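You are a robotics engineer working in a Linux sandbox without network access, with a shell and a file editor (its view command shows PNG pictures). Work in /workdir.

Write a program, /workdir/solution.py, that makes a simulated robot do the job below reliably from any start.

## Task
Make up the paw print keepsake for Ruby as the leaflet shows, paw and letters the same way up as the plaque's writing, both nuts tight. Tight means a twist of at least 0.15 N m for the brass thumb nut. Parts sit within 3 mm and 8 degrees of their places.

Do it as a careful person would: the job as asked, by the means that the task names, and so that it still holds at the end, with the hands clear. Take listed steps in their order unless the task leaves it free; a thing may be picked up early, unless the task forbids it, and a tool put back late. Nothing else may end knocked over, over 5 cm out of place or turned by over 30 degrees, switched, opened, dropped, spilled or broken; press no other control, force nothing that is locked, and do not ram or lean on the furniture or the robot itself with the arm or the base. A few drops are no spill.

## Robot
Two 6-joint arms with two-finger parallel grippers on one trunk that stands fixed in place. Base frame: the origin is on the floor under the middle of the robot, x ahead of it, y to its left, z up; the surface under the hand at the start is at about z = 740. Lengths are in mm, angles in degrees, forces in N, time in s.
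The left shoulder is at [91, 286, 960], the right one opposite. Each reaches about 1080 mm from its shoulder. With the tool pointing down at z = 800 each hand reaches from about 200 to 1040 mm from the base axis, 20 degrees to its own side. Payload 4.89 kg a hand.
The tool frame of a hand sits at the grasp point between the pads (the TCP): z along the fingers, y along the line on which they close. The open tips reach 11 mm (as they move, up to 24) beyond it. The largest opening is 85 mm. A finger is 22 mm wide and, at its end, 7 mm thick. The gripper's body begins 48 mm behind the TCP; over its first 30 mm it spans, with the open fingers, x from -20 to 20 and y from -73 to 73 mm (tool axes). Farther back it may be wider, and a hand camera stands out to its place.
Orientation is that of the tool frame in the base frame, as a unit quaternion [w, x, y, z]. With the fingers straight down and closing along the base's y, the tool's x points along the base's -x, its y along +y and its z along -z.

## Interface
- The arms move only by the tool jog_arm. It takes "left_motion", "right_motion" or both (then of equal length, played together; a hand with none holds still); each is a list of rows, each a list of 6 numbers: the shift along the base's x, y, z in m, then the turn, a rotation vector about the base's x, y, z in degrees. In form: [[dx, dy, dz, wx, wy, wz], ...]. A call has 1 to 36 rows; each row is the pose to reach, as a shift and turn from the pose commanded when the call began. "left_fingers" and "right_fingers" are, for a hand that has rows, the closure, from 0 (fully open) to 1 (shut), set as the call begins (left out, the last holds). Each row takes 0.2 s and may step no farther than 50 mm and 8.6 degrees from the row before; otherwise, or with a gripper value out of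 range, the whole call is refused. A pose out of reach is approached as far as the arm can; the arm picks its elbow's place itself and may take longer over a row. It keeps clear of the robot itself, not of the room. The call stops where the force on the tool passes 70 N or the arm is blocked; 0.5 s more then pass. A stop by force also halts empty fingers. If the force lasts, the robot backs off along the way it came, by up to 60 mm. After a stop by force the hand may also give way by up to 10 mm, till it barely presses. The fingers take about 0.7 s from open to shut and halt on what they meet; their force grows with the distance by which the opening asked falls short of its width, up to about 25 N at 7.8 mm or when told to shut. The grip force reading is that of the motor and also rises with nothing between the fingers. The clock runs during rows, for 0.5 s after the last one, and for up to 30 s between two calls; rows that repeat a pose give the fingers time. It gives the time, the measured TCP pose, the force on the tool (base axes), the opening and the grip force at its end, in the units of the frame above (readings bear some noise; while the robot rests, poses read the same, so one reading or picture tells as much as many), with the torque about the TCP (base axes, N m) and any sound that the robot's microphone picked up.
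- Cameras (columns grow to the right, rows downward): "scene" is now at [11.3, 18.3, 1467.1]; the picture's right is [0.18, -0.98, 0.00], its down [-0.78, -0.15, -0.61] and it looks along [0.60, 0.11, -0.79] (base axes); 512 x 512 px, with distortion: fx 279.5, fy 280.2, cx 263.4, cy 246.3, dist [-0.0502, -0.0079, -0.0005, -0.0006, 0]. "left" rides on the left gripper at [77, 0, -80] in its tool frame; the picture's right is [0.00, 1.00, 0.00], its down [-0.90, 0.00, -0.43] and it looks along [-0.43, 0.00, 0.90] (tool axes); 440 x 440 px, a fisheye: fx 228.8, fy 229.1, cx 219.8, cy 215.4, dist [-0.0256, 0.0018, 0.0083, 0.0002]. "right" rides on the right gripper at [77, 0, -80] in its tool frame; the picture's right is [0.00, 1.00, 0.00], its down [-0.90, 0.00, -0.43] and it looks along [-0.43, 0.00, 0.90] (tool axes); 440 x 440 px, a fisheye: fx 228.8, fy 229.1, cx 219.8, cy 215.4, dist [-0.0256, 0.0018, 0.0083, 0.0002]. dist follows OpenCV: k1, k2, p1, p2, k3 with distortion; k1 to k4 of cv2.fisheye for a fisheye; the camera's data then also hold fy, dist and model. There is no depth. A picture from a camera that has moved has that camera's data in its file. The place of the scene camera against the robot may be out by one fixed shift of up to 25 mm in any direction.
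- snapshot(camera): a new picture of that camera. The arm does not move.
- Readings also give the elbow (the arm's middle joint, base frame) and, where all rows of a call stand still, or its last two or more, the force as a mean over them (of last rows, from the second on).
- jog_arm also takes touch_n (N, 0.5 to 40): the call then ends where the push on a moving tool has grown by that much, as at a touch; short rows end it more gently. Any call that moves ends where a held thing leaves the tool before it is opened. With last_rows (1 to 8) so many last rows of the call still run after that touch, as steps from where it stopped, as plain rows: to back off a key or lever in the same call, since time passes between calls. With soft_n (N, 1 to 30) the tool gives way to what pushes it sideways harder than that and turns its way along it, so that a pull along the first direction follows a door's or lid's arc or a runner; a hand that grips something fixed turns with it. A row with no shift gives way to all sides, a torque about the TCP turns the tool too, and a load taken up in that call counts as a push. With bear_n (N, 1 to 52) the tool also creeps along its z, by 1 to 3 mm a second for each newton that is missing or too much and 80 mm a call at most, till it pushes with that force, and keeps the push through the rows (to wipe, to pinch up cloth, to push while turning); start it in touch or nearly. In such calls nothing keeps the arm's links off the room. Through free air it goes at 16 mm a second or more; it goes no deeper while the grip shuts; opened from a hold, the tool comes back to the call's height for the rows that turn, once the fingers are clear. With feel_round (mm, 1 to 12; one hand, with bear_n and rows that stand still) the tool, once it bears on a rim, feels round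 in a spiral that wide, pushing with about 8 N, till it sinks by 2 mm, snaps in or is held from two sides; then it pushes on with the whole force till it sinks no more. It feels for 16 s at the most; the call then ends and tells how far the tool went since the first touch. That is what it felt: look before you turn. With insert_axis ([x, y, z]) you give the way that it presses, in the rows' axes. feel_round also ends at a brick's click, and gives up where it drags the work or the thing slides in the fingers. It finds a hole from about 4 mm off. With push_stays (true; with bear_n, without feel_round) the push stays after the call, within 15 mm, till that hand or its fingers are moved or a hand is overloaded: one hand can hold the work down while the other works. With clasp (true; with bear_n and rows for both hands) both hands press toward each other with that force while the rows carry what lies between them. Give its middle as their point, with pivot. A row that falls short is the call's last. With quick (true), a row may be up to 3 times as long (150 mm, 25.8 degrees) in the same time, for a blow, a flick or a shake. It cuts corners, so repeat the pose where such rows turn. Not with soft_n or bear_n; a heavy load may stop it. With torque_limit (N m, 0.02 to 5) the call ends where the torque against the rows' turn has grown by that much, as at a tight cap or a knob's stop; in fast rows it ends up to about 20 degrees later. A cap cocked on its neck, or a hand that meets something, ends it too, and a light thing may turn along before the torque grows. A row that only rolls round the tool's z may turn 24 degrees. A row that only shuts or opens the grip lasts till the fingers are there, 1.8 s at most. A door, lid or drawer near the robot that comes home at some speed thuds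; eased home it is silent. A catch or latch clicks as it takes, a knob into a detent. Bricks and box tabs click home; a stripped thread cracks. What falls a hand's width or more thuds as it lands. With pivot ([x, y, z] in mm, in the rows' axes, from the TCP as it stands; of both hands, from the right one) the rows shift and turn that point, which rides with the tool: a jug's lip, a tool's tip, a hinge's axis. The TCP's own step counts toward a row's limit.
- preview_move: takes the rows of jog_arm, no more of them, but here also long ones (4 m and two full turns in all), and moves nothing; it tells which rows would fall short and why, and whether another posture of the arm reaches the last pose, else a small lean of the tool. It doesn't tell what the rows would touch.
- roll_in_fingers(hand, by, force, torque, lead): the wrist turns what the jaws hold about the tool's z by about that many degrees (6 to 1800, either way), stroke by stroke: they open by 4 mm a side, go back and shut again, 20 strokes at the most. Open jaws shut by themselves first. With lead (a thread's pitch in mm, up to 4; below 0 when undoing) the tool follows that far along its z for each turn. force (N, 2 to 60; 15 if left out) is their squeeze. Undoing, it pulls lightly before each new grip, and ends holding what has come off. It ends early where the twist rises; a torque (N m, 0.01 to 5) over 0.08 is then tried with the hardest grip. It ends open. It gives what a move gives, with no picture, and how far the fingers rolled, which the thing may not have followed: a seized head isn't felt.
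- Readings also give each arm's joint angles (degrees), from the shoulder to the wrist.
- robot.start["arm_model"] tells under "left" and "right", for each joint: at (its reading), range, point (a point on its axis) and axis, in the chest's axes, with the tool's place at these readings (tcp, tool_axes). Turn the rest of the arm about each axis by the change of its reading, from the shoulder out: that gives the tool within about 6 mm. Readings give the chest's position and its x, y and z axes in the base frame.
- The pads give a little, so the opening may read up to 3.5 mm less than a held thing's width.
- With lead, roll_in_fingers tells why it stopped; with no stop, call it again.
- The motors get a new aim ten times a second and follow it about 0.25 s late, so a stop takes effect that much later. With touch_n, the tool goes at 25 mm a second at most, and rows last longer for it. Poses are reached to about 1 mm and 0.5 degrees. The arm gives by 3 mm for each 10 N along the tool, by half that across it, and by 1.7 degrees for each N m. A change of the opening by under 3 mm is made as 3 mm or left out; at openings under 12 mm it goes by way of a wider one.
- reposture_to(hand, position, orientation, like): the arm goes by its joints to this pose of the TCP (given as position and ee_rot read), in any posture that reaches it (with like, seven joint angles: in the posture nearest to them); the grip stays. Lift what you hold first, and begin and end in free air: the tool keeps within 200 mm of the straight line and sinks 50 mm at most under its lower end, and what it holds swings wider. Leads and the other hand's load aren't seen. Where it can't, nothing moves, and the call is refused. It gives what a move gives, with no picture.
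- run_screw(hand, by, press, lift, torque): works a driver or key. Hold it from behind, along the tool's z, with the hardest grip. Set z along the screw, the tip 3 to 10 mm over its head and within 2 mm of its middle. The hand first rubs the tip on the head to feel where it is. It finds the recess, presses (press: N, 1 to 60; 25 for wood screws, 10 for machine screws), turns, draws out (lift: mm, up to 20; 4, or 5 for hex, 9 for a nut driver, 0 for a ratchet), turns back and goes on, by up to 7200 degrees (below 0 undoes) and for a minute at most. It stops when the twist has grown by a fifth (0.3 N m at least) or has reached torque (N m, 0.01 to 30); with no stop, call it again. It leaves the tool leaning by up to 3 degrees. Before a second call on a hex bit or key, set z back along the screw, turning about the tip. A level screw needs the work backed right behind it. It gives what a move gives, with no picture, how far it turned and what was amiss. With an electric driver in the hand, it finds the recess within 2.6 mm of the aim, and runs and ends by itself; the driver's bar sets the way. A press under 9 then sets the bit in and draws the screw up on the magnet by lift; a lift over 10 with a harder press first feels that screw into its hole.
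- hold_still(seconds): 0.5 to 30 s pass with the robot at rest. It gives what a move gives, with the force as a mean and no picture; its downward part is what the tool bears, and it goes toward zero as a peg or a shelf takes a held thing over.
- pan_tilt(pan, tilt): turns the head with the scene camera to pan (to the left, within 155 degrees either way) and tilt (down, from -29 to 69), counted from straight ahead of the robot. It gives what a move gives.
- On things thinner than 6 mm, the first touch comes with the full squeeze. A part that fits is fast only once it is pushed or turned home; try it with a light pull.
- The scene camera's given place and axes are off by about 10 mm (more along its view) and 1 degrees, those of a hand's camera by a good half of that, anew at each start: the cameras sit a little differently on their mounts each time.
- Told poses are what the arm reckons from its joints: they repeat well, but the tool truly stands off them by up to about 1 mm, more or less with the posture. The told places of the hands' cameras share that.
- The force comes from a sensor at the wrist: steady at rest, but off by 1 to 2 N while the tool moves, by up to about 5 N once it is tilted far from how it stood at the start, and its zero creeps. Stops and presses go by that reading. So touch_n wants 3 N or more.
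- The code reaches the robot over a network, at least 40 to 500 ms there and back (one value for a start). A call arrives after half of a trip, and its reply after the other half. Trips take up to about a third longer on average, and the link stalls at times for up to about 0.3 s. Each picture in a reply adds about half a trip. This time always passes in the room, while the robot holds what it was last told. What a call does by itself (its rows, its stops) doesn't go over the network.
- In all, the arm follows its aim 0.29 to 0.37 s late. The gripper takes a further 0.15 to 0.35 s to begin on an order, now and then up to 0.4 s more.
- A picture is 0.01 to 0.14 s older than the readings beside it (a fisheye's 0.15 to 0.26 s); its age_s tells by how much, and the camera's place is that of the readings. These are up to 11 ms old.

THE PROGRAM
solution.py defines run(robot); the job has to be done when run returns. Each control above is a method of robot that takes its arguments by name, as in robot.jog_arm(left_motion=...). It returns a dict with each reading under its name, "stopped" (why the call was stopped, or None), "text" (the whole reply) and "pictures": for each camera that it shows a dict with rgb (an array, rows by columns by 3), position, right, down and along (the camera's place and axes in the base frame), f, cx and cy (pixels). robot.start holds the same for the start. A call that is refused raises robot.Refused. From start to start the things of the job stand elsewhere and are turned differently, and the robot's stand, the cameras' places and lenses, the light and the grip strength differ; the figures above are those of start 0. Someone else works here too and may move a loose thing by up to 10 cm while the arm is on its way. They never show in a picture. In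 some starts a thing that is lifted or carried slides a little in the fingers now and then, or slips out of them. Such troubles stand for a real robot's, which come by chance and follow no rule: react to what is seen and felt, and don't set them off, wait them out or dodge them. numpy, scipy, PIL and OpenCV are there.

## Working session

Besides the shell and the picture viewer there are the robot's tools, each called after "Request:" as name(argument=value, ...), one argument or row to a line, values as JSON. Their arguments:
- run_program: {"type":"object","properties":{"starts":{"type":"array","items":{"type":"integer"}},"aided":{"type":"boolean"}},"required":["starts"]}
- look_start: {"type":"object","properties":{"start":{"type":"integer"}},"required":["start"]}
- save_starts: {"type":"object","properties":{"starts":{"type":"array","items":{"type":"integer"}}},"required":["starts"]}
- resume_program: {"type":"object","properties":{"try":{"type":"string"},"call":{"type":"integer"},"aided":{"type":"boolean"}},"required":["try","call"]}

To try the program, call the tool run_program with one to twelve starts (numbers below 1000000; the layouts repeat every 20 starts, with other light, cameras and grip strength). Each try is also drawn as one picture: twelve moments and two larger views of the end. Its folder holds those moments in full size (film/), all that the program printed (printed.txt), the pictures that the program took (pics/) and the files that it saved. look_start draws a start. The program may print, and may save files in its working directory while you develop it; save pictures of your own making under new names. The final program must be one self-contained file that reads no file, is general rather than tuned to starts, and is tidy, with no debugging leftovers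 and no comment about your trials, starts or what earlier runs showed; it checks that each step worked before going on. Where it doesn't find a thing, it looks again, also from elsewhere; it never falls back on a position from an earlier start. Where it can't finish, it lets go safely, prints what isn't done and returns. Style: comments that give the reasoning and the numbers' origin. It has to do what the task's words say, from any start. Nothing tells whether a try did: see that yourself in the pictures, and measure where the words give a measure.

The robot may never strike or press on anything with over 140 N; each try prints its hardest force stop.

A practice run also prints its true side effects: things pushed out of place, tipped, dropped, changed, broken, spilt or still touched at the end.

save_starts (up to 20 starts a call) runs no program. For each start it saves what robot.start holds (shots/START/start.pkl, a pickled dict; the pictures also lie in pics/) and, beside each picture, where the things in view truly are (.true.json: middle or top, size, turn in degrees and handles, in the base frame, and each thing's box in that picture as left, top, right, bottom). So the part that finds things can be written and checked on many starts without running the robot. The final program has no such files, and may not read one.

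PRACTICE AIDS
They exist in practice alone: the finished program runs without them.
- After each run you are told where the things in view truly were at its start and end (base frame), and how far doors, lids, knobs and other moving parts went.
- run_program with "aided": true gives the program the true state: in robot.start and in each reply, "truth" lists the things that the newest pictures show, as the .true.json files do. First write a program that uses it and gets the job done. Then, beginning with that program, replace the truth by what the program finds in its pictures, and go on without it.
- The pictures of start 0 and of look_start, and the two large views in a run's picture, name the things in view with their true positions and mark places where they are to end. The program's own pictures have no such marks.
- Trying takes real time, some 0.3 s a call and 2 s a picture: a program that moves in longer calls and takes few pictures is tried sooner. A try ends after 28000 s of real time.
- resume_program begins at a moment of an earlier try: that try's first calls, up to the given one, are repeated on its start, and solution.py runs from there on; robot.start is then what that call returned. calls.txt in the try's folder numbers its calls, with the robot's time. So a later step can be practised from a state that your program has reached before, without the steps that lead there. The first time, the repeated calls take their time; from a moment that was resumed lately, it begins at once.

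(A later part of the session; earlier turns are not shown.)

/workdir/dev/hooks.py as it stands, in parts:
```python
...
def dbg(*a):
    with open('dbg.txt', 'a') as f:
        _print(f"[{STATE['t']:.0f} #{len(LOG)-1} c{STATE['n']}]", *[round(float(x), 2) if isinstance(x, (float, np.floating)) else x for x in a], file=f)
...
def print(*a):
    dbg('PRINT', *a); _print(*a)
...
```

```bash
cd /workdir; cat src/10_geometry.py src/20_view.py src/30_plaque.py
```

```text
from contextlib import suppress
from itertools import product

import cv2
import numpy as np
from scipy import ndimage
from scipy.optimize import least_squares
from scipy.spatial.transform import Rotation


# ---------------------------------------------------------------------------
# Poses. A pose is [x, y, z, yaw, lean, roll] in mm and degrees. A thing's own
# frame has its origin in the middle of its top face, x along its writing and z
# up. A hand's own frame has its origin at the TCP, x the way its camera looks
# and z up along the wrist; lean swings the fingertips toward that x.
# ---------------------------------------------------------------------------

FLIP = np.diag([-1.0, 1.0, -1.0])  # between the tool's axes and a hand's own


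def pose(x, y, z, yaw=0.0, lean=0.0, roll=0.0):
    return np.array([x, y, z, yaw, lean, roll], float)


def axes(p):
    return Rotation.from_euler("ZYX", [p[3], -p[4], p[5]], degrees=True).as_matrix()


def pose_from(position, matrix):
    yaw, pitch, roll = Rotation.from_matrix(matrix).as_euler("ZYX", degrees=True)
    return pose(*position, yaw, -pitch, roll)


def to_base(p, points):
    return p[:3] + np.asarray(points, float) @ axes(p).T


def to_own(p, points):
    return (np.asarray(points, float) - p[:3]) @ axes(p)


def compose(a, b):
    return pose_from(to_base(a, b[:3]), axes(a) @ axes(b))


def inverse(p):
    return pose_from(to_own(p, np.zeros(3)), axes(p).T)


def raised(p, dz):
    return p + pose(0, 0, dz)


def tilt(p):
    return np.degrees(np.arccos(min(axes(p)[2, 2], 1)))


def wrap(angle, period=360.0):
    return (angle + period / 2) % period - period / 2


def apart(a, b):
    """Level distance between two places."""
    return float(np.hypot(a[0] - b[0], a[1] - b[1]))


def unit(v):
    return v / np.maximum(np.linalg.norm(v, axis=-1, keepdims=True), 1e-9)


def tip_reach(gap):
    """How far the fingertips stand beyond the TCP. They swing on 57 mm links:
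    11 mm when open and 24 mm when shut, as the robot's data say."""
    return np.sqrt(57.0 ** 2 - (gap / 2 - 6) ** 2) - 32.4


class Trouble(Exception):
    """A step did not work out; the text says which."""


# ---------------------------------------------------------------------------
# Pictures
# ---------------------------------------------------------------------------

# A hand camera's nominal place and axes (right, down, along) in the hand's frame.
CAMERA_AT = np.array([-77.0, 0.0, 80.0])
CAMERA_AXES = FLIP @ Rotation.from_euler("ZX", [90, -25.5], degrees=True).as_matrix()


class View:
    """A picture with its lens. For a hand's camera, `mount` is how it truly sits
    against its told place (mm and degrees, in its own axes), `gap` is the hand's
    opening and `lift` is what the arm's told heights lack."""

    def __init__(self, picture, mount=None, gap=None, lift=0.0):
        self.lens, self.gap = picture, gap
        self.rgb = picture["rgb"].astype(np.float32)
        u, _, vt = np.linalg.svd(np.column_stack([picture[k] for k in ("right", "down", "along")]))
        self.told_axes, self.told_eye = u @ vt, np.add(picture["position"], [0, 0, lift])
        hand_axes = self.told_axes @ CAMERA_AXES.T
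        self.hand = pose_from(self.told_eye - hand_axes @ CAMERA_AT, hand_axes)
        self.set_mount(np.zeros(6) if mount is None else mount)

    def set_mount(self, mount):
        self.eye = self.told_eye + self.told_axes @ mount[:3]
        self.axes = self.told_axes @ Rotation.from_rotvec(mount[3:], degrees=True).as_matrix()

    def project(self, points):
        """Pixels of points in the base frame, by OpenCV's two lens models."""
        x, y, z = np.moveaxis((np.asarray(points, float) - self.eye) @ self.axes, -1, 0)
        k = self.lens["dist"]
        if self.lens["model"] == "fisheye":
            r = np.hypot(x, y) + 1e-9
            t = np.minimum(np.arctan2(r, z), 1.5)
            gain = t * np.polyval([k[3], k[2], k[1], k[0], 1], t * t) / r
            u, v = gain * x, gain * y
        else:
            x, y = (np.clip(c / np.maximum(z, 1e-6), -1.3, 1.3) for c in (x, y))
            r2 = x * x + y * y
            gain = np.polyval([k[4], k[1], k[0], 1], r2)
            u = x * gain + 2 * k[2] * x * y + k[3] * (r2 + 2 * x * x)
            v = y * gain + 2 * k[3] * x * y + k[2] * (r2 + 2 * y * y)
        return np.stack([self.lens["f"] * u + self.lens["cx"], self.lens["fy"] * v + self.lens["cy"]], -1)

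    def sample(self, pixels):
        pixels = pixels.astype(np.float32)
        return np.maximum(cv2.remap(self.rgb, pixels[..., 0], pixels[..., 1], cv2.INTER_CUBIC), 1)

    def sees(self, points):
        """Which points lie in the picture and clear of the camera's own gripper."""
        pixels = self.project(points)
        size = np.array(self.rgb.shape[1::-1])
        seen = np.all((pixels > 4) & (pixels < size - 5), axis=-1)
        if self.gap is None:
            return seen
        seen &= np.linalg.norm(pixels - size / 2, axis=-1) < 250  # the fisheye's lit circle
        eye, ends = to_own(self.hand, self.eye), to_own(self.hand, points)
        # Follow each ray through the slab that the 22 mm wide fingers take up.
        for x in (-12.0, 0.0, 12.0):
            share = (x - eye[0]) / np.maximum(ends[..., 0] - eye[0], 1e-6)
            y = np.abs(eye[1] + share * (ends[..., 1] - eye[1])) - self.gap / 2
            z = eye[2] + share * (ends[..., 2] - eye[2]) + tip_reach(self.gap)
            pad = (z > -1.5) & (y > -1) & (y < 10 + 0.35 * z)
            links = (z > 33) & (y > -10) & (y < 65) | (z > 58) & (y < 65)
            seen &= ~((share < 1) & (pad | links))
        return seen


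class Plan:
    """A picture redrawn as seen from straight above, true at the height of `at`."""

    def __init__(self, view, at, half, cell):
        self.at, self.cell = at, cell
        self.x, self.y = np.meshgrid(*(np.arange(-round(h / cell), round(h / cell) + 1) * cell for h in half))
        points = to_base(at, np.stack([self.x, self.y, 0 * self.x], -1))
        self.rgb, self.seen = view.sample(view.project(points)), view.sees(points)

    def place(self, column, row):
        return to_base(self.at, [self.x[0, 0] + column * self.cell, self.y[0, 0] + row * self.cell, 0])

    def patches(self, mask, least, most):
        """The patches of `mask` with an area (mm^2) in that range, each as a mask."""
        mask = cv2.morphologyEx((mask & self.seen).astype(np.uint8), cv2.MORPH_OPEN, np.ones((3, 3)))
        _, labels, stats, _ = cv2.connectedComponentsWithStats(mask)
        return [labels == i for i, s in enumerate(stats) if i and least < s[4] * self.cell ** 2 < most]

    def middle(self, patch):
        return self.place(*np.argwhere(patch).mean(0)[::-1])

    def total(self, image, mask):
        """At each place, the sum of the seen part of `image` under `mask` laid there."""
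        return cv2.filter2D(np.float32(image * self.seen), -1, np.float32(mask), borderType=cv2.BORDER_CONSTANT)

    def mean(self, image, mask):
        """The same as a mean; not a number where under a third of the mask is seen."""
        count = self.total(1, mask)
        return self.total(image, mask) / np.where(count > mask.sum() / 3, count, np.nan)

    def best(self, radius, score):
        """The pose, good but for half a turn, at which a long thing scores best, and that
        score. `score` gets masks' coordinates along and across the thing, in mm."""
        reach = round(radius / self.cell)
        y, x = np.mgrid[-reach:reach + 1, -reach:reach + 1] * self.cell
        best = (None, 0.0)
        for yaw in range(0, 180, 3):
            c, s = np.cos(np.radians(yaw)), np.sin(np.radians(yaw))
            scores = np.nan_to_num(score(c * x + s * y, c * y - s * x))
            row, column = np.unravel_index(scores.argmax(), scores.shape)
            if scores[row, column] > best[1]:
                best = (pose(*self.place(column, row), self.at[3] + yaw), scores[row, column])
        return best

    def against_table(self):
        """Brightness as a share of the table's, and tint() less the table's. The
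        table is the largest bright thing about."""
        grey, colour = light(self.rgb), tint(self.rgb)
        bright = self.seen & (grey >= np.percentile(grey[self.seen], 70))
        return grey / np.median(grey[bright]), colour - np.median(colour[bright], 0)


def light(rgb):
    return rgb.mean(-1)


def tint(rgb):
    """Logs of red over green and of green over blue: about (0, 0) on a tray,
    (0.08, 0.17) on the table and (0.28, 0.43) on oak, give or take 0.05 of cast."""
    return np.log((rgb[..., :2] + 4) / (rgb[..., 1:] + 4))


# ---------------------------------------------------------------------------
# Fitting a thing's known edges to a picture
# ---------------------------------------------------------------------------

class Edges:
    """Points along edges in a thing's frame, with level normals, and a `signal`
    of the colours that falls by `least` a pixel or more along the normal. Colours
    are averaged over `smear` pixels to either side along the edge, against grain."""

    def __init__(self, points, normals, signal, least, smear=1):
        self.points, self.normals, self.signal, self.least, self.smear = points, normals, signal, least, smear

    def only(self, keep):
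        return Edges(self.points[keep], self.normals[keep], self.signal, self.least, self.smear)

    def moved(self, by):
        return Edges(to_base(by, self.points), self.normals @ axes(by).T, self.signal, self.least, self.smear)


def ring(radius, z=0.0, x=0.0, count=48):
    angle = np.arange(count) * 2 * np.pi / count
    normals = np.column_stack([np.cos(angle), np.sin(angle), 0 * angle])
    return radius * normals + [x, 0, z], normals


def polygon(corners, step, trim=0.0, z=0.0):
    """Points and outward normals along a polygon given counter-clockwise."""
    corners = np.asarray(corners, float)
    points, normals = [], []
    for a, b in zip(corners, np.roll(corners, -1, 0)):
        length, along = np.linalg.norm(b - a), unit(b - a)
        count = max(1, round((length - 2 * trim) / step))
        for s in trim + (np.arange(count) + 0.5) / count * (length - 2 * trim):
            points.append([*(a + s * along), z])
            normals.append([along[1], -along[0], 0])
    return np.array(points), np.array(normals)


def rectangle(half_x, half_y, step, trim, z=0.0, x=0.0):
    corners = [(x - half_x, -half_y), (x + half_x, -half_y), (x + half_x, half_y), (x - half_x, half_y)]
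    return polygon(corners, step, trim, z)


def facing(eye, points, normals):
    """Tangent of the angle at which an upright wall under each point shows to the
    eye; below 0 the wall is turned away and the point lies on the skyline."""
    rays = eye - points
    return (rays * normals).sum(-1) / np.maximum(rays[..., 2], 1)


def trace(view, at, edges, reach):
    """Look up to `reach` pixels across each edge point for the steepest fall of
    its signal. Gives the points found, their pixels and the normals there."""
    points = to_base(at, edges.points)
    pixels = view.project(points)
    along = unit(view.project(to_base(at, edges.points + 0.1 * np.cross([0, 0, 1], edges.normals))) - pixels)
    across = np.column_stack([-along[:, 1], along[:, 0]])
    across *= np.sign(((view.project(to_base(at, edges.points + 0.1 * edges.normals)) - pixels) * across).sum(1))[:, None]
    steps = np.arange(-reach - 2, reach + 2.01, 0.25)
    line = pixels[:, None] + steps[:, None] * across[:, None]
    colours = np.mean([view.sample(line + 0.8 * i * along[:, None]) for i in range(-edges.smear, edges.smear + 1)], 0)
    fall = -4 * ndimage.gaussian_filter1d(edges.signal(colours), 2, axis=1, order=1)[:, 7:-7]
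    best = fall[:, 1:-1].argmax(1) + 1
    before, peak, after = (fall[np.arange(len(best)), best + i] for i in (-1, 0, 1))
    offset = steps[7:-7][best] + 0.125 * np.clip((before - after) / np.minimum(before - 2 * peak + after, -1e-9), -1, 1)
    found = (peak > edges.least) & (peak >= np.maximum(before, after))
    return edges.points[found], (pixels + offset[:, None] * across)[found], across[found]


def trace_all(view, at, shape, reach):
    """Trace the visible part of `shape`, a function of the eye's place in the
    thing's frame. Also tells how many points were looked for."""
    groups = [e.only(view.sees(to_base(at, e.points))) for e in shape(to_own(at, view.eye))]
    traced = [trace(view, at, e, reach) for e in groups if len(e.points)]
    empty = (np.zeros((0, 3)), np.zeros((0, 2)), np.zeros((0, 2)))
    return [np.concatenate(c) for c in zip(empty, *traced)], sum(len(e.points) for e in groups)


def misses(view, at, traced):
    points, pixels, normals = traced
    return ((view.project(to_base(at, points)) - pixels) * normals).sum(1)


def fit(views, shape, at, free=(0, 1, 3), reaches=(4, 2, 1.5)):
    """Move the pose `at` in its `free` figures till the shape lies on the pictures'
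    edges. Gives the pose and, of the worst picture, the share of edge points that
    lie within 0.8 pixels."""
    at, free = at.copy(), list(free)
    for reach in reaches:
        traces = [trace_all(view, at, shape, reach) for view in views]
        if min(len(traced[0]) for traced, _ in traces) < 6:
            return at, 0.0
        start = at[free]

        def errors(values):
            at[free] = values
            stay = 0.1 * (values - start)  # holds a figure that no edge in view fixes
            return np.concatenate([misses(view, at, traced) for view, (traced, _) in zip(views, traces)] + [stay])

        if free:
            at[free] = least_squares(errors, start, loss="cauchy", f_scale=max(0.4, reach / 4)).x
    return at, worst_share(views, at, traces)


def fit_long(view, shape, at, free, reaches):
    """fit() for a long thing. Its sides fit wherever it has slid along them, so the share
    is no better than that of its cross edges, as far off as they show well."""
    def crosswise(eye):
        return [e.only((np.abs(e.normals[:, 0]) > 0.7) & (np.abs(e.points[:, 0] - eye[0]) < 200)) for e in shape(eye)]

    at, share = fit([view], shape, at, free, reaches)
    return at, min(share, fit([view], crosswise, at, (), (1.5,))[1])


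def worst_share(views, at, traces):
    return min(np.sum(np.abs(misses(view, at, traced)) < 0.8) / max(sought, 1)
               for view, (traced, sought) in zip(views, traces))

# ---------------------------------------------------------------------------
# The plaque. Sizes are in mm, measured in calibrated hand-camera pictures.
# ---------------------------------------------------------------------------

TABLE_Z = 740.0
PLAQUE_HALF, PLAQUE_Z = (135.0, 48.0), TABLE_Z + 20
POCKET_DEPTH, ROUND_RADIUS, SQUARE_HALF = 7.0, 28.6, 12.55  # 0.6 mm of play a side
POCKET_X = {"paw": -66.0, "R": -12.0, "U": 19.0, "B": 50.0, "Y": 81.0}
STUD_X, STUD_HEIGHT = (-114.5, 114.5), 33.0
TRAY_HALVES = ((145.0, 120.0), (120.0, 110.0))


def shade(rgb):
    """Brightness against that at the start of each line."""
    return light(rgb) / light(rgb[:, :4]).mean(1, keepdims=True)


def oakness(rgb):
    """Linear in the colours, so that blur does not shift the edge: 0 on the table."""
    return (rgb[..., 0] - 1.3 * rgb[..., 2]) / light(rgb).mean(1, keepdims=True)


def plaque_outline(eye):
    """The plaque's skyline. Its edge is rounded by 1.5 mm, which draws a slanted skyline inward."""
    points, normals = rectangle(*PLAQUE_HALF, 4, 7)
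    slope = facing(eye, points, normals)
    inset = 1.5 * (1 - np.hypot(1, slope) - slope)
    return [Edges(points - inset[:, None] * normals, normals, oakness, 0.03).only(slope < 0)]


def pocket_rim(eye, key):
    points, normals = (ring(ROUND_RADIUS, x=POCKET_X[key]) if key == "paw"
                       else rectangle(SQUARE_HALF, SQUARE_HALF, 2.7, 3, x=POCKET_X[key]))
    slope = facing(eye, points, -normals)
    # A wall seen edge-on is a hairline whose two sides run together.
    return Edges(points, -normals, shade, 0.04).only((slope > 0.25) | (slope < -0.05))


def plaque_shape(seated, held=()):
    """The plaque's skyline, its empty pockets and the prints of what is in the others,
    less what the parts hide. Parts come as pairs with their poses in the plaque's frame."""
    filled = [(part, at) for part, at in seated if part.key in POCKET_X]

    def shape(eye):
        groups = plaque_outline(eye)
        groups += [pocket_rim(eye, key) for key in POCKET_X if all(part.key != key for part, _ in filled)]
        for part, at in filled:
            groups += [edges.moved(at) for edges in part.shape(to_own(at, eye))]
        for part, at in [*seated, *held]:
            groups = [edges.only(~part.hides(to_own(at, eye), to_own(at, edges.points))) for edges in groups]
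        return groups
    return shape


def calibrate(views, at, shape):
    """How a hand camera truly sits, from views of the plaque at several turns of
    the wrist. Gives the mount, the plaque's pose and the worst view's share of
    edge points within 0.8 pixels."""
    # The told place is good to about 5 mm and 0.5 degrees; the table to about 1 mm.
    spread = np.array([10, 10, 20, 1, 1, 1])
    values = np.r_[np.zeros(6), at[:4]]

    def errors(values, traces):
        for view in views:
            view.set_mount(values[:6])
        return [misses(view, pose(*values[6:]), traced) for view, (traced, _) in zip(views, traces)]

    def total(values, traces, firm):
        doubts = np.r_[values[:6] / spread, values[8] - at[2]]
        return np.concatenate(errors(values, traces) + [doubts * firm])

    for reach in (16, 10, 5, 3, 1.5, 1.5):
        # Only the leaning view fixes the height and the roll. Till the pockets
        # count, it could slide along the plaque, so those two are held.
        rough = reach > 3
        errors(values, [])
        traces = [trace_all(view, pose(*values[6:]), plaque_outline if rough else shape, reach) for view in views]
        firm = np.where([0, 0, 0, 0, 0, rough, rough], 30, 1)
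        values = least_squares(total, values, args=(traces, firm), loss="soft_l1", f_scale=0.4).x
    errors(values, [])
    return values[:6], pose(*values[6:]), worst_share(views, pose(*values[6:]), traces)


def spot_plaque(view, around, half):
    """The plaque's rough pose, or None. Oak is warmer than the table, by about 0.45,
    and brighter than the floor."""
    plan = Plan(view, pose(*around[:2], PLAQUE_Z), half, 4)
    grey, colour = plan.against_table()
    oak = (colour.sum(-1) > 0.2) & (colour[..., 1] > 0.08) & (grey > 0.3)

    def score(along, across):
        # Parts and pane may hide the middle, so only the ledges beside them must be oak.
        inside = (np.abs(along) < PLAQUE_HALF[0]) & (np.abs(across) < PLAQUE_HALF[1])
        return (plan.total(oak, inside) - plan.total(~oak, inside & (np.abs(across) > 34))) / inside.sum()

    at, share = plan.best(145, score)
    return at if share > 0.15 else None


def way_up(view, at):
    """`at` or its half turn, whichever has the writing on the ledge below the
    letters (x from -20 to 89, y from -42 to -33); None if that doesn't show."""
    poses, ink = [at, at + pose(0, 0, 0, 180)], []
    for candidate in poses:
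        plan = Plan(view, compose(candidate, pose(34.5, -37.5, 0)), (54, 3), 0.5)
        if plan.seen.mean() < 0.3:
            return None
        # The letters' strokes run across the ledge, the wood's grain along it.
        profile = np.log(light(plan.rgb)).mean(0)
        ink.append(np.mean(np.abs(profile - ndimage.gaussian_filter1d(profile, 8))[plan.seen.all(0)]))
    return poses[int(np.argmax(ink))] if max(ink) > 2 * min(ink) else None


def spot_trays(view):
    """The corners of the trays that show in a head-camera picture, the left one
    first; and points all over the bare table."""
    plan = Plan(view, pose(750, 0, TABLE_Z), (450, 750), 5)  # all that the hands can reach
    points = to_base(plan.at, np.dstack([plan.x, plan.y, 0 * plan.x]))
    grey, colour = plan.against_table()
    table = plan.seen & (np.abs(colour).max(-1) < 0.07) & (grey > 0.55)
    # A tray is about half as bright as the table, and less warm. Unlike a shadow, it has
    # sharp edges all round. Floor, cloth, oak and the grippers differ in colour.
    level = np.clip(np.log(grey) + colour.sum(-1), -1, 0)
    level[(colour.sum(-1) > 0.1) | (colour[..., 0] < -0.35) | (grey < 0.25)] = 0
    trays = []
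    for half in TRAY_HALVES:
        def score(along, across):
            x, y = np.abs(along) - half[0], np.abs(across) - half[1]
            sides = [(x, (y < -12) & (sign * along > 0)) for sign in (1, -1)]
            sides += [(y, (x < -12) & (sign * across > 0)) for sign in (1, -1)]
            bands = [np.sign(beyond) * (side & (np.abs(np.abs(beyond) - 22) < 10)) for beyond, side in sides]
            return np.min([2 * plan.total(level, band) / np.abs(band).sum() for band in bands], 0)

        at, step = plan.best(210, score)
        dbg('tray', at, step)  # dev
        if step > 0.15:
            trays.append(to_base(at, [[x * half[0], y * half[1], 0] for x in (-1, 1) for y in (-1, 1)]))
            level[np.all(np.abs(to_own(at, points)[..., :2]) < half, -1)] = 0
    return sorted(trays, key=lambda t: -t[:, 1].mean()), points[table]
```

```bash
cd /workdir; cat dev/hooks.py dev/lib.py dev/nasty.py dev/sum.sh dev/pics.py dev/ed.py; ls runs | tail -12
```

```text
import pickle, time, sys, traceback
np.set_printoptions(precision=2, suppress=True, linewidth=200)
LOG = []
STATE = {'t': 0, 'job': None, 'n': 0}
def dbg(*a):
    with open('dbg.txt', 'a') as f:
        _print(f"[{STATE['t']:.0f} #{len(LOG)-1} c{STATE['n']}]", *[round(float(x), 2) if isinstance(x, (float, np.floating)) else x for x in a], file=f)
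_print = print
def print(*a):
    dbg('PRINT', *a); _print(*a)
class Spy:
    def __init__(self, robot): self.robot = robot; self.start = robot.start; self.last = None; self.n = 0
    def __getattr__(self, name):
        f = getattr(self.robot, name)
        def call(**kw):
            r = f(**kw); self.last = r; self.n += 1; STATE['n'] = self.n
            if r.get('t') is not None: STATE['t'] = r['t']
            if name != 'preview_move':
                s = r.get('stopped')
                if s and 'changed by as much' not in s and 'rose to the torque' not in s: dbg('STOP', name, s[:200])
                extra = [l for l in r['text'].split('\n') if 'sound' in l.lower() or 'thud' in l or 'click' in l]
                if extra: dbg('SOUND', extra)
            return r
        return call
_look = Hand.look
def look(self):
    v = _look(self); j = STATE['job']
    LOG.append(dict(name=sys._getframe(1).f_code.co_name, pic={k: x for k, x in v.lens.items() if k != 'rgb'}, gap=v.gap, mount=self.mount.copy(),
                    lift=self.lift, side=self.side, t=STATE['t'], call=self.robot.n, truth=self.robot.last.get('truth'),
                    plaque=None if j is None or j.plaque is None else j.plaque.copy(), seated=[] if j is None else [(p.key, at.copy()) for p, at in j.seated],
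                    part=getattr(self, 'part', None) and self.part.key, held=None if getattr(self, 'held', None) is None else self.held.copy()))
    return v
Hand.look = look
_init = Job.__init__
def init(self, robot):
    _init(self, robot); STATE['job'] = self
Job.__init__ = init
_run = run
def run(robot):
    try: _run(Spy(robot))
    finally: pickle.dump(LOG, open('log.pkl', 'wb'))
import glob, pickle, json, os, sys
def dbg(*a): pass
for f in sorted(glob.glob('/workdir/src/*.py')): exec(compile(open(f).read(), f, 'exec'))
from mont import mont
np.set_printoptions(precision=2, suppress=True, linewidth=200)
def u8(a): return np.ascontiguousarray(np.clip(a,0,255).astype(np.uint8))
def log(run):
    d=glob.glob(f'/workdir/runs/{run}' if '_' in run else f'/workdir/runs/{run}*')[0]
    L=pickle.load(open(d+'/log.pkl','rb'))
    if L and 'rgb' not in L[0]['pic']:
        fs=sorted([f for f in glob.glob(d+'/pics/*.png') if f.endswith(('left.png','right.png')) and not os.path.basename(f).startswith('000')],key=lambda f:int(os.path.basename(f).split('_')[0]))
        for e,f in zip(L,fs[-len(L):]): e['file']=f
    return L
def V(e):
    if 'rgb' not in e['pic']: e['pic']['rgb']=cv2.imread(e['file'])[...,::-1].copy()
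    return View(e['pic'],e['mount'],e['gap'],e.get('lift',0))
def label(im,t):
    im=u8(im); cv2.putText(im,str(t),(2,12),0,0.45,(255,255,0),1); return im
def overlay(v,shape,at,scale=2,reach=1.5,box=None):
    im=u8(cv2.resize(v.rgb,None,fx=scale,fy=scale,interpolation=cv2.INTER_CUBIC))
    for e in shape(to_own(at,v.eye)):
        e=e.only(v.sees(to_base(at,e.points)))
        if not len(e.points): continue
        for p in v.project(to_base(at,e.points)): cv2.circle(im,tuple(int(x) for x in (p+.5)*scale),1,(255,0,0),-1)
        t=trace(v,at,e,reach); m=np.abs(misses(v,at,t))<0.8
        for p in t[1][m]: cv2.circle(im,tuple(int(x) for x in (p+.5)*scale),1,(0,255,0),-1)
    if box:
        c=(v.project(at[:3])*scale).astype(int); b=box*scale
        im=np.pad(im,((b,b),(b,b),(0,0)))[c[1]:c[1]+2*b,c[0]:c[0]+2*b]
    return u8(im[::-1,::-1])
def T(e,name): return [t for t in (e['truth'] or []) if name in t['name']]


RNG=np.random.default_rng(); DONE=set()
_pick=Job.pick
def nasty_pick(self,hand,part):
    _pick(self,hand,part)
    key=(part.key,len(self.seated))
    if key in DONE: return
    DONE.add(key)
    tr={t['name']:np.array(t['centre']) for e in LOG for t in (e['truth'] or [])}
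    trays=[t for e in LOG for t in (e['truth'] or []) if 'tray' in t['name']]
    tray=[t for t in trays if (t['size'][0]<250)==(hand.side=='left')][-1]; tray=pose(*tray['centre'],tray['yaw'])
    a=RNG.uniform(0,6.28); pl=lambda x,y: to_base(self.plaque,[x,y,0])
    n=len(self.seated)
    p=[lambda:tr['blue letter block']+[30*np.cos(a),30*np.sin(a),0], lambda:tr['yellow letter block']+[31,0,0], lambda:pl(50+7,0), lambda:pl(30,66),
       lambda:to_base(tray,[20,-110,0]), lambda:pl(20,62), lambda:pl(20,32), lambda:pl(0,110), lambda:to_base(tray,[0,-109,0]), lambda:pl(0,0)][n]()
    yaw=compose(hand.aim,hand.held)[3]
    if n in(2,3,7): yaw=self.plaque[3]+round((yaw-self.plaque[3])/180)*180
    goal=compose(pose(p[0],p[1],TABLE_Z+part.height,yaw),inverse(hand.held)); high=self.carrying(hand)
    hand.travel(raised(goal,high-goal[2]),high,25); hand.lower(goal[2]); hand.set_gap(hand.gap+6); hand.rise(CLEAR_Z)
    raise Trouble(f"INJECTED {n}")
Job.pick=nasty_pick
#!/bin/bash
# summary of troubles per run
for d in /workdir/runs/$1_start*; do echo "== $(basename $d) $(tail -1 $d/dbg.txt | cut -c1-90)"; grep -E "${2:-PRINT Try|STOP|SOUND|resync}" $d/dbg.txt | cut -c1-${3:-150}; done
from lib import *
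L=log(sys.argv[1]); scale=float(sys.argv[2]); cols=int(sys.argv[3])
idx=[j for a in sys.argv[4:] for j in (range(int(a.split('-')[0]),int(a.split('-')[1])+1) if '-' in a else [int(a)])]
mont([label(V(L[i]).rgb[::-1,::-1],f"{i} {L[i]['name']}") for i in idx],cols,'tmp/m.png',scale)
def sub(f,a,b,n=1):
    s=open(f).read(); assert a in s,(f,a); open(f,'w').write(s.replace(a,b) if n==0 else s.replace(a,b,n))
def between(f,a,b,new):
    s=open(f).read(); i=s.index(a); j=s.index(b,i) if b else len(s); open(f,'w').write(s[:i]+new+s[j:])
G,V,Q,P,H,J=['/workdir/src/'+f for f in ('10_geometry.py','20_view.py','30_plaque.py','40_parts.py','50_hand.py','60_job.py')]
030_start218
034_start211
034_start213
034_start219
034_start220
034_start223
034_start228
035_start223
036_start231
036_start239
036_start240
036_start243
```

```bash
cd /workdir; grep -n -E "PRINT|find |located|STOP" runs/036_start240/dbg.txt | cut -c1-220 | head -60
```

```text
10:[98 #14 c43] find paw [array([905.64, 518.6 , 761.  , -89.4 ])]
11:[106 #16 c49] located paw [905.71 518.78 760.51 -90.86   0.     0.  ] 0.95 -89.4 0
13:[133 #17 c60] PRINT Try 1 of 12: INJECTED 0.
14:[140 #18 c64] find paw []
15:[143 #19 c66] find paw []
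16:[147 #20 c68] find paw []
17:[151 #21 c70] find paw []
18:[156 #22 c72] find paw []
19:[160 #23 c74] find paw [array([809.46, 503.15, 761.  , -92.2 ])]
20:[168 #25 c80] located paw [802.26 504.14 779.98 -89.92   0.72   0.07] 0.86 -92.2 0
32:[218 #30 c105] find R [array([790.43, 418.88, 763.5 , -78.72])]
33:[226 #32 c111] located R [790.42 419.04 763.82 -81.06   0.     0.  ] 1.0 -78.72 0
35:[254 #33 c122] PRINT Try 1 of 12: INJECTED 1.
36:[261 #34 c126] find R []
37:[264 #35 c128] find R []
38:[268 #36 c130] find R []
39:[271 #37 c132] find R []
40:[275 #38 c134] find R []
41:[279 #39 c136] find R [array([ 824.42,  548.71,  763.5 , -108.57]), array([ 824.43,  548.71,  763.5 , -108.58])]
42:[286 #41 c142] located R [ 825.04  548.62  763.88 -109.62    0.      0.  ] 1.0 -108.57 0
43:[296 #41 c146] PRINT Try 2 of 12: the fingers met something beside the letter R.
44:[305 #42 c151] find R [array([ 824.84,  548.42,  763.5 , -110.32])]
45:[314 #44 c157] located R [ 824.55  548.14  764.41 -110.16    0.      0.  ] 0.91 -20.32 0
46:[324 #44 c161] PRINT Try 3 of 12: the fingers met something beside the letter R.
47:[334 #45 c166] find R [array([ 824.68,  548.25,  763.5 , -109.71])]
48:[342 #47 c172] located R [ 825.15  548.49  763.85 -109.49    0.      0.  ] 1.0 -109.71 0
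49:[352 #47 c176] PRINT Try 4 of 12: the fingers met something beside the letter R.
50:[361 #48 c181] find R []
51:[364 #49 c183] find R []
52:[368 #50 c185] find R []
53:[372 #51 c187] find R []
54:[376 #52 c189] find R [array([ 824.83,  548.6 ,  763.5 , -109.37]), array([ 824.83,  548.6 ,  763.5 , -109.35])]
55:[385 #54 c195] located R [ 824.74  548.38  763.72 -110.06    0.      0.  ] 0.98 -19.37 0
56:[394 #54 c199] PRINT Try 5 of 12: the fingers met something beside the letter R.
57:[405 #55 c204] find R [array([ 824.58,  548.4 ,  763.5 , -110.29])]
58:[413 #57 c210] located R [ 825.02  548.56  764.2  -109.39    0.      0.  ] 1.0 -110.29 0
59:[423 #57 c214] PRINT Try 6 of 12: the fingers met something beside the letter R.
60:[432 #58 c219] find R [array([ 824.72,  548.66,  763.5 , -109.83])]
61:[441 #60 c225] located R [ 824.83  548.54  764.09 -110.39    0.      0.  ] 0.89 -19.83 0
62:[451 #60 c229] PRINT Try 7 of 12: the fingers met something beside the letter R.
63:[461 #61 c234] find R []
64:[465 #62 c236] find R []
65:[469 #63 c238] find R []
66:[473 #64 c240] find R []
67:[476 #65 c242] find R [array([ 824.06,  548.52,  763.5 , -107.98]), array([ 824.06,  548.53,  763.5 , -108.  ])]
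68:[484 #67 c248] located R [ 825.02  548.4   764.05 -109.61    0.      0.  ] 1.0 -108.0 0
69:[494 #67 c252] PRINT Try 8 of 12: the fingers met something beside the letter R.
70:[503 #68 c257] find R [array([ 824.65,  548.35,  763.5 , -109.96])]
71:[512 #70 c263] located R [ 824.6   548.55  764.14 -110.08    0.      0.  ] 0.91 -19.96 0
72:[521 #70 c267] PRINT Try 9 of 12: the fingers met something beside the letter R.
73:[532 #71 c272] find R [array([ 824.44,  548.17,  763.5 , -109.91])]
74:[539 #73 c278] located R [ 825.2   548.47  764.11 -110.28    0.      0.  ] 1.0 -109.91 0
75:[549 #73 c282] PRINT Try 10 of 12: the fingers met something beside the letter R.
76:[558 #74 c287] find R []
77:[562 #75 c289] find R []
78:[566 #76 c291] find R []
79:[570 #77 c293] find R []
80:[573 #78 c295] find R [array([ 824.74,  548.5 ,  763.5 , -108.56]), array([ 824.74,  548.5 ,  763.5 , -108.56])]
81:[582 #80 c301] located R [ 824.74  548.41  763.61 -109.88    0.      0.  ] 1.0 -18.56 0
82:[592 #80 c305] PRINT Try 11 of 12: the fingers met something beside the letter R.
```

```bash
cd /workdir; for s in 231 243 239; do echo == $s; grep -E "PRINT|find spacer|located spacer|STOP" runs/036_start$s/dbg.txt | awk '/spacer/{f=1} f' | cut -c1-230 | head -30; done
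```

```text
== 231
[846 #123 c497] find spacer [array([841.07, -51.49, 760.  ,   0.  ]), array([840.11,   8.48, 760.  ,   0.  ])]
[852 #125 c503] located spacer [840.84 -51.91 761.36  90.     0.     0.  ] 1.0 90.0 0
[878 #126 c514] PRINT Try 1 of 12: INJECTED 5.
[886 #127 c519] find spacer [array([669.58,  49.15, 760.  ,   0.  ]), array([840.06,  10.1 , 760.  ,   0.  ])]
[892 #129 c525] located spacer [669.73  48.91 756.63  90.     0.     0.  ] 1.0 90.0 0
[900 #129 c529] PRINT Try 2 of 12: the fingers met something beside the spacer.
[910 #130 c535] find spacer [array([839.7 ,   8.49, 760.  ,   0.  ])]
[918 #132 c541] located spacer [839.84   8.69 760.43  90.     0.     0.  ] 1.0 0.0 0
[958 #136 c564] find spacer []
[961 #137 c566] find spacer [array([670.59,  47.21, 760.  ,   0.  ])]
[967 #139 c572] located spacer [669.41  48.5  757.16  90.     0.     0.  ] 1.0 90.0 0
[976 #139 c576] PRINT Try 1 of 12: the fingers met something beside the spacer.
[987 #140 c582] find spacer []
[990 #141 c584] find spacer [array([670.09,  47.53, 760.  ,   0.  ])]
[998 #143 c590] located spacer [669.6   49.27 756.38  90.     0.     0.  ] 1.0 0.0 0
[1021 #144 c601] PRINT Try 2 of 12: INJECTED 6.
[1029 #145 c605] find spacer [array([630.43,  46.39, 776.  ,   0.  ])]
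[1035 #147 c611] located spacer [630.08  46.59 776.15  90.     0.     0.  ] 1.0 90.0 0
[1043 #147 c614] PRINT Try 3 of 12: the fingers met something beside the spacer.
[1051 #148 c619] find spacer []
[1054 #149 c621] find spacer [array([625.11,  45.22, 776.  ,   0.  ]), array([615.77, 138.59, 776.  ,   0.  ]), array([597.65,  78.48, 776.  ,   0.  ])]
[1062 #151 c627] located spacer [625.33  46.32 776.16  90.     0.     0.  ] 1.0 0.0 0
[1104 #155 c649] STOP jog_arm stopped in row 3 (right hand): it sank and bears again, or is held from two sides; the commanded pose is now the measured one
[1156 #160 c679] PRINT Try 1 of 12: INJECTED 7.
[1182 #163 c695] PRINT Try 2 of 12: the fingers missed the pane.
[1283 #174 c747] PRINT Try 1 of 12: INJECTED 8.
[1305 #177 c761] PRINT Try 2 of 12: the fingers missed the thumb nut.
[1365 #184 c792] STOP jog_arm stopped in row 3 (right hand): it sank and bears again, or is held from two sides; the commanded pose is now the measured one
[1514 #184 c800] STOP roll_in_fingers the grip shut on nothing
[1519 #184 c803] STOP roll_in_fingers the jaws are shut, and hold nothing
== 243
[819 #105 c449] find spacer [array([ 850.92, -109.65,  760.  ,    0.  ]), array([848.32, -50.08, 760.  ,   0.  ])]
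[826 #107 c455] located spacer [ 850.75 -109.62  751.66   90.      0.      0.  ] 0.0 90.0 0
[826 #107 c455] PRINT Try 1 of 12: the spacer is not where it was seen.
[832 #108 c459] find spacer [array([848.42, -49.78, 760.  ,   0.  ]), array([818.51, -48.69, 760.  ,   0.  ])]
[839 #110 c465] located spacer [818.71 -49.5  761.21  90.     0.     0.  ] 1.0 90.0 0
[848 #110 c469] PRINT Try 2 of 12: the fingers met something beside the spacer.
[858 #111 c475] find spacer [array([818.95, -48.75, 760.  ,   0.  ]), array([853.62, -49.23, 760.  ,   0.  ])]
[867 #113 c481] located spacer [818.38 -48.78 760.65  90.     0.     0.  ] 1.0 0.0 0
[894 #114 c492] PRINT Try 3 of 12: INJECTED 5.
[904 #115 c497] find spacer [array([662.6 ,  49.21, 760.  ,   0.  ]), array([852.09, -50.78, 760.  ,   0.  ])]
[910 #117 c503] located spacer [663.26  49.46 756.57  90.     0.     0.  ] 1.0 90.0 0
[918 #117 c507] PRINT Try 4 of 12: the fingers met something beside the spacer.
[927 #118 c512] find spacer [array([853.46, -49.72, 760.  ,   0.  ])]
[935 #120 c518] located spacer [853.3  -49.62 760.41  90.     0.     0.  ] 1.0 0.0 0
[968 #122 c534] STOP jog_arm stopped in row 3 (right hand): it sank and bears again, or is held from two sides; the commanded pose is now the measured one
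[980 #124 c541] find spacer []
[983 #125 c543] find spacer [array([664.19,  48.66, 760.  ,   0.  ])]
[990 #127 c549] located spacer [663.35  49.34 757.2   90.     0.     0.  ] 1.0 90.0 0
[998 #127 c553] PRINT Try 1 of 12: the fingers met something beside the spacer.
[1008 #128 c558] find spacer []
[1011 #129 c560] find spacer [array([663.87,  48.42, 760.  ,   0.  ])]
[1019 #131 c566] located spacer [662.71  50.04 756.71  90.     0.     0.  ] 1.0 0.0 0
[1043 #132 c577] PRINT Try 2 of 12: INJECTED 6.
[1051 #133 c581] find spacer [array([633.01,  49.36, 776.  ,   0.  ])]
[1058 #135 c587] located spacer [633.25  49.21 776.65  90.     0.     0.  ] 1.0 90.0 0
[1066 #135 c591] PRINT Try 3 of 12: the fingers met something beside the spacer.
[1075 #136 c596] find spacer []
[1079 #137 c598] find spacer [array([632.85,  50.1 , 776.  ,   0.  ]), array([608.16,  81.56, 776.  ,   0.  ])]
[1087 #139 c604] located spacer [605.51  82.92 771.84  90.     0.     0.  ] 0.44 0.0 0
[1095 #139 c608] PRINT Try 4 of 12: the fingers met something beside the spacer.
== 239
[1005 #111 c478] find spacer [array([ 797.64, -183.03,  760.  ,    0.  ]), array([ 791.16, -123.19,  760.  ,    0.  ])]
[1013 #113 c484] located spacer [ 797.86 -183.22  760.97   90.      0.      0.  ] 1.0 90.0 0
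[1044 #114 c495] PRINT Try 1 of 12: INJECTED 5.
[1053 #115 c500] find spacer [array([585.74,  48.55, 760.  ,   0.  ])]
[1062 #117 c506] located spacer [586.28  48.52 756.79  90.     0.     0.  ] 1.0 90.0 0
[1071 #117 c510] PRINT Try 2 of 12: the fingers met something beside the spacer.
[1084 #118 c516] find spacer [array([ 791.09, -123.19,  760.  ,    0.  ])]
[1095 #120 c522] located spacer [ 791.14 -123.51  760.59   90.      0.      0.  ] 1.0 0.0 0
[1145 #124 c545] find spacer []
[1149 #125 c547] find spacer [array([587.66,  46.03, 760.  ,   0.  ]), array([ 855.96, -138.11,  760.  ,    0.  ])]
[1158 #127 c553] located spacer [586.06  48.62 756.4   90.     0.     0.  ] 1.0 90.0 0
[1168 #127 c557] PRINT Try 1 of 12: the fingers met something beside the spacer.
[1180 #128 c563] find spacer []
[1184 #129 c565] find spacer [array([586.45,  46.4 , 760.  ,   0.  ])]
[1195 #131 c571] located spacer [585.97  48.37 756.81  90.     0.     0.  ] 1.0 0.0 0
[1223 #132 c582] PRINT Try 2 of 12: INJECTED 6.
[1232 #133 c586] find spacer [array([553.12,  48.97, 776.  ,   0.  ])]
[1240 #135 c592] located spacer [553.28  48.86 776.44  90.     0.     0.  ] 1.0 90.0 0
[1250 #135 c596] PRINT Try 3 of 12: the fingers met something beside the spacer.
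[1261 #136 c601] find spacer []
[1265 #137 c603] find spacer [array([552.51,  49.04, 776.  ,   0.  ]), array([528.05,  79.59, 776.  ,   0.  ])]
[1275 #139 c609] located spacer [526.01  82.78 772.53  90.     0.     0.  ] 0.42 0.0 0
[1285 #139 c613] PRINT Try 4 of 12: the fingers met something beside the spacer.
[1296 #140 c618] find spacer []
[1300 #141 c620] find spacer [array([553.02,  48.65, 776.  ,   0.  ]), array([527.45,  79.72, 776.  ,   0.  ])]
[1309 #143 c626] located spacer [553.45  48.48 777.01  90.     0.     0.  ] 0.98 120.0 0
[1319 #143 c630] PRINT Try 5 of 12: the fingers met something beside the spacer.
[1330 #144 c635] find spacer []
[1334 #145 c637] find spacer [array([552.13,  48.55, 776.  ,   0.  ])]
[1343 #147 c643] located spacer [553.38  48.72 775.88  90.     0.     0.  ] 1.0 30.0 0
```

```bash
cd /workdir; python3 dev/pics.py 036_start240 1.0 3 40 41 44; cp tmp/m.png tmp/a.png; python3 dev/pics.py 036_start243 1.0 3 105 107 110 113 117 139
```

```text
(no output)
```

View /workdir/tmp/a.png

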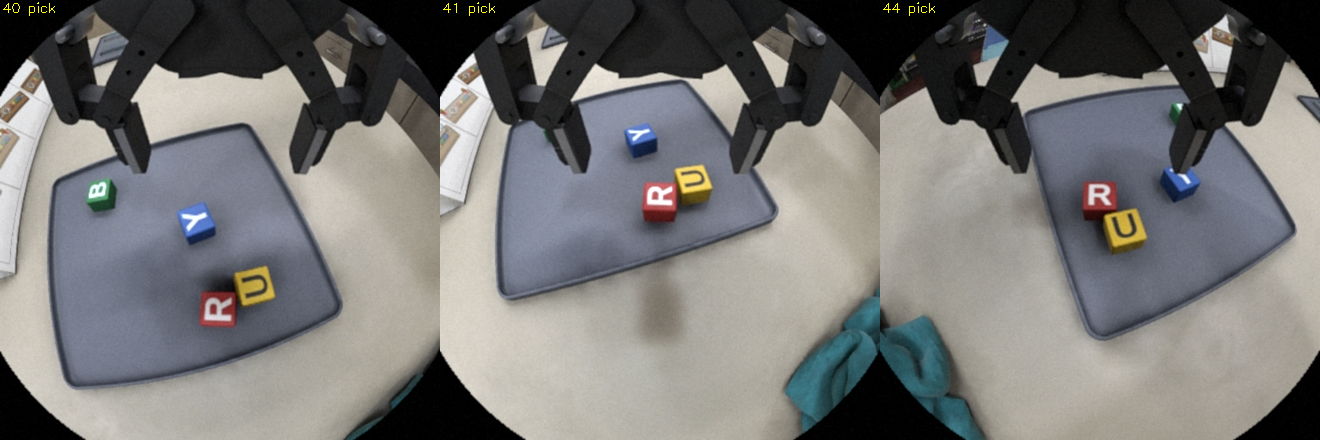

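View /workdir/tmp/m.png

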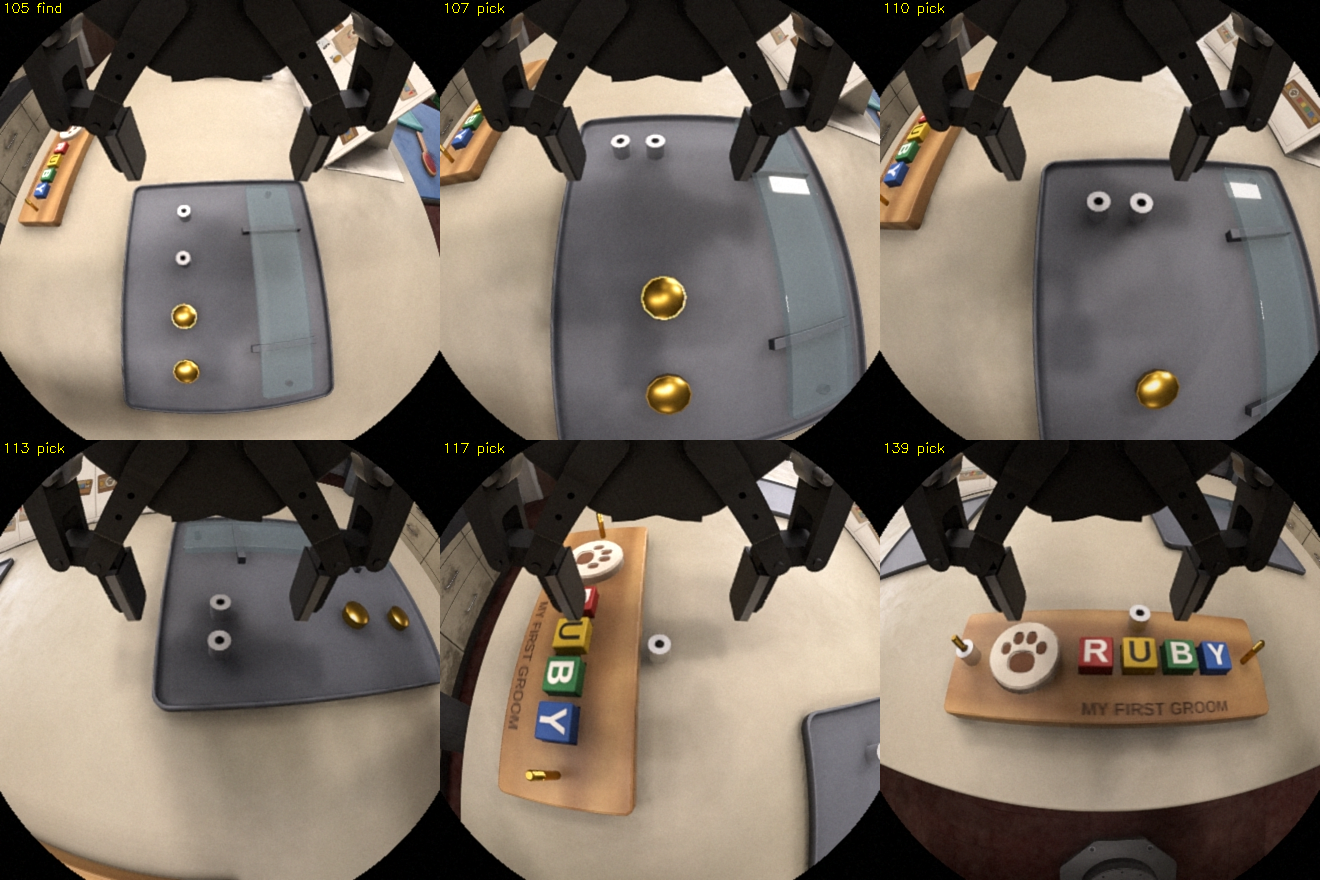

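```bash
cd /workdir; python3 - <<'E'
import glob,re,collections,numpy as np
D=collections.defaultdict(list)
for f in sorted(glob.glob('runs/0[23]*/dbg.txt')):
    if f[5:8]<'026': continue
    for l in open(f):
        m=re.search(r'located (\w+) \[.*\] ([\d.]+) ',l)
        if m: D['loc',m[1]].append(float(m[2]))
        m=re.search(r'follow (\w+) ([\d.]+)',l)
        if m: D['fol',m[1]].append(float(m[2]))
for k in sorted(D): print(k,len(D[k]),sorted(D[k])[:14])
E
```

```text
('fol', 'B') 40 [0.85, 1.0, 1.0, 1.0, 1.0, 1.0, 1.0, 1.0, 1.0, 1.0, 1.0, 1.0, 1.0, 1.0]
('fol', 'R') 49 [0.92, 0.94, 0.94, 0.97, 0.97, 0.97, 0.98, 1.0, 1.0, 1.0, 1.0, 1.0, 1.0, 1.0]
('fol', 'U') 39 [0.98, 1.0, 1.0, 1.0, 1.0, 1.0, 1.0, 1.0, 1.0, 1.0, 1.0, 1.0, 1.0, 1.0]
('fol', 'Y') 40 [0.54, 0.61, 0.98, 1.0, 1.0, 1.0, 1.0, 1.0, 1.0, 1.0, 1.0, 1.0, 1.0, 1.0]
('fol', 'nut') 89 [0.4, 0.44, 0.45, 0.46, 0.47, 0.5, 0.5, 0.52, 0.52, 0.56, 0.57, 0.57, 0.6, 0.6]
('fol', 'pane') 39 [0.0, 0.56, 0.59, 0.67, 0.69, 0.71, 0.71, 0.74, 0.79, 0.8, 0.81, 0.86, 0.86, 0.87]
('fol', 'paw') 44 [0.54, 0.55, 0.61, 0.62, 0.62, 0.62, 0.66, 0.66, 0.67, 0.67, 0.68, 0.69, 0.69, 0.7]
('fol', 'spacer') 48 [0.55, 0.59, 0.62, 0.64, 0.65, 0.66, 0.67, 0.7, 0.7, 0.7, 0.73, 0.75, 0.76, 0.78]
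('loc', 'B') 37 [0.42, 0.44, 0.47, 0.5, 0.52, 0.59, 0.62, 0.62, 0.71, 0.74, 0.8, 0.91, 0.92, 0.92]
('loc', 'R') 52 [0.0, 0.53, 0.56, 0.66, 0.66, 0.69, 0.77, 0.86, 0.88, 0.88, 0.89, 0.91, 0.91, 0.95]
('loc', 'U') 30 [0.0, 0.82, 0.82, 0.96, 0.96, 0.96, 1.0, 1.0, 1.0, 1.0, 1.0, 1.0, 1.0, 1.0]
('loc', 'Y') 26 [0.83, 0.96, 0.96, 0.96, 0.96, 0.98, 0.98, 0.98, 1.0, 1.0, 1.0, 1.0, 1.0, 1.0]
('loc', 'nut') 54 [0.0, 0.27, 0.4, 0.45, 0.45, 0.45, 0.47, 0.53, 0.53, 0.53, 0.53, 0.55, 0.55, 0.55]
('loc', 'pane') 24 [0.42, 0.43, 0.46, 0.55, 0.62, 0.63, 0.63, 0.64, 0.68, 0.73, 0.74, 0.74, 0.75, 0.78]
('loc', 'paw') 37 [0.0, 0.08, 0.14, 0.26, 0.56, 0.6, 0.66, 0.72, 0.74, 0.74, 0.76, 0.76, 0.8, 0.82]
('loc', 'spacer') 67 [0.0, 0.42, 0.44, 0.44, 0.48, 0.77, 0.89, 0.89, 0.89, 0.89, 0.92, 0.98, 0.98, 0.98]
```

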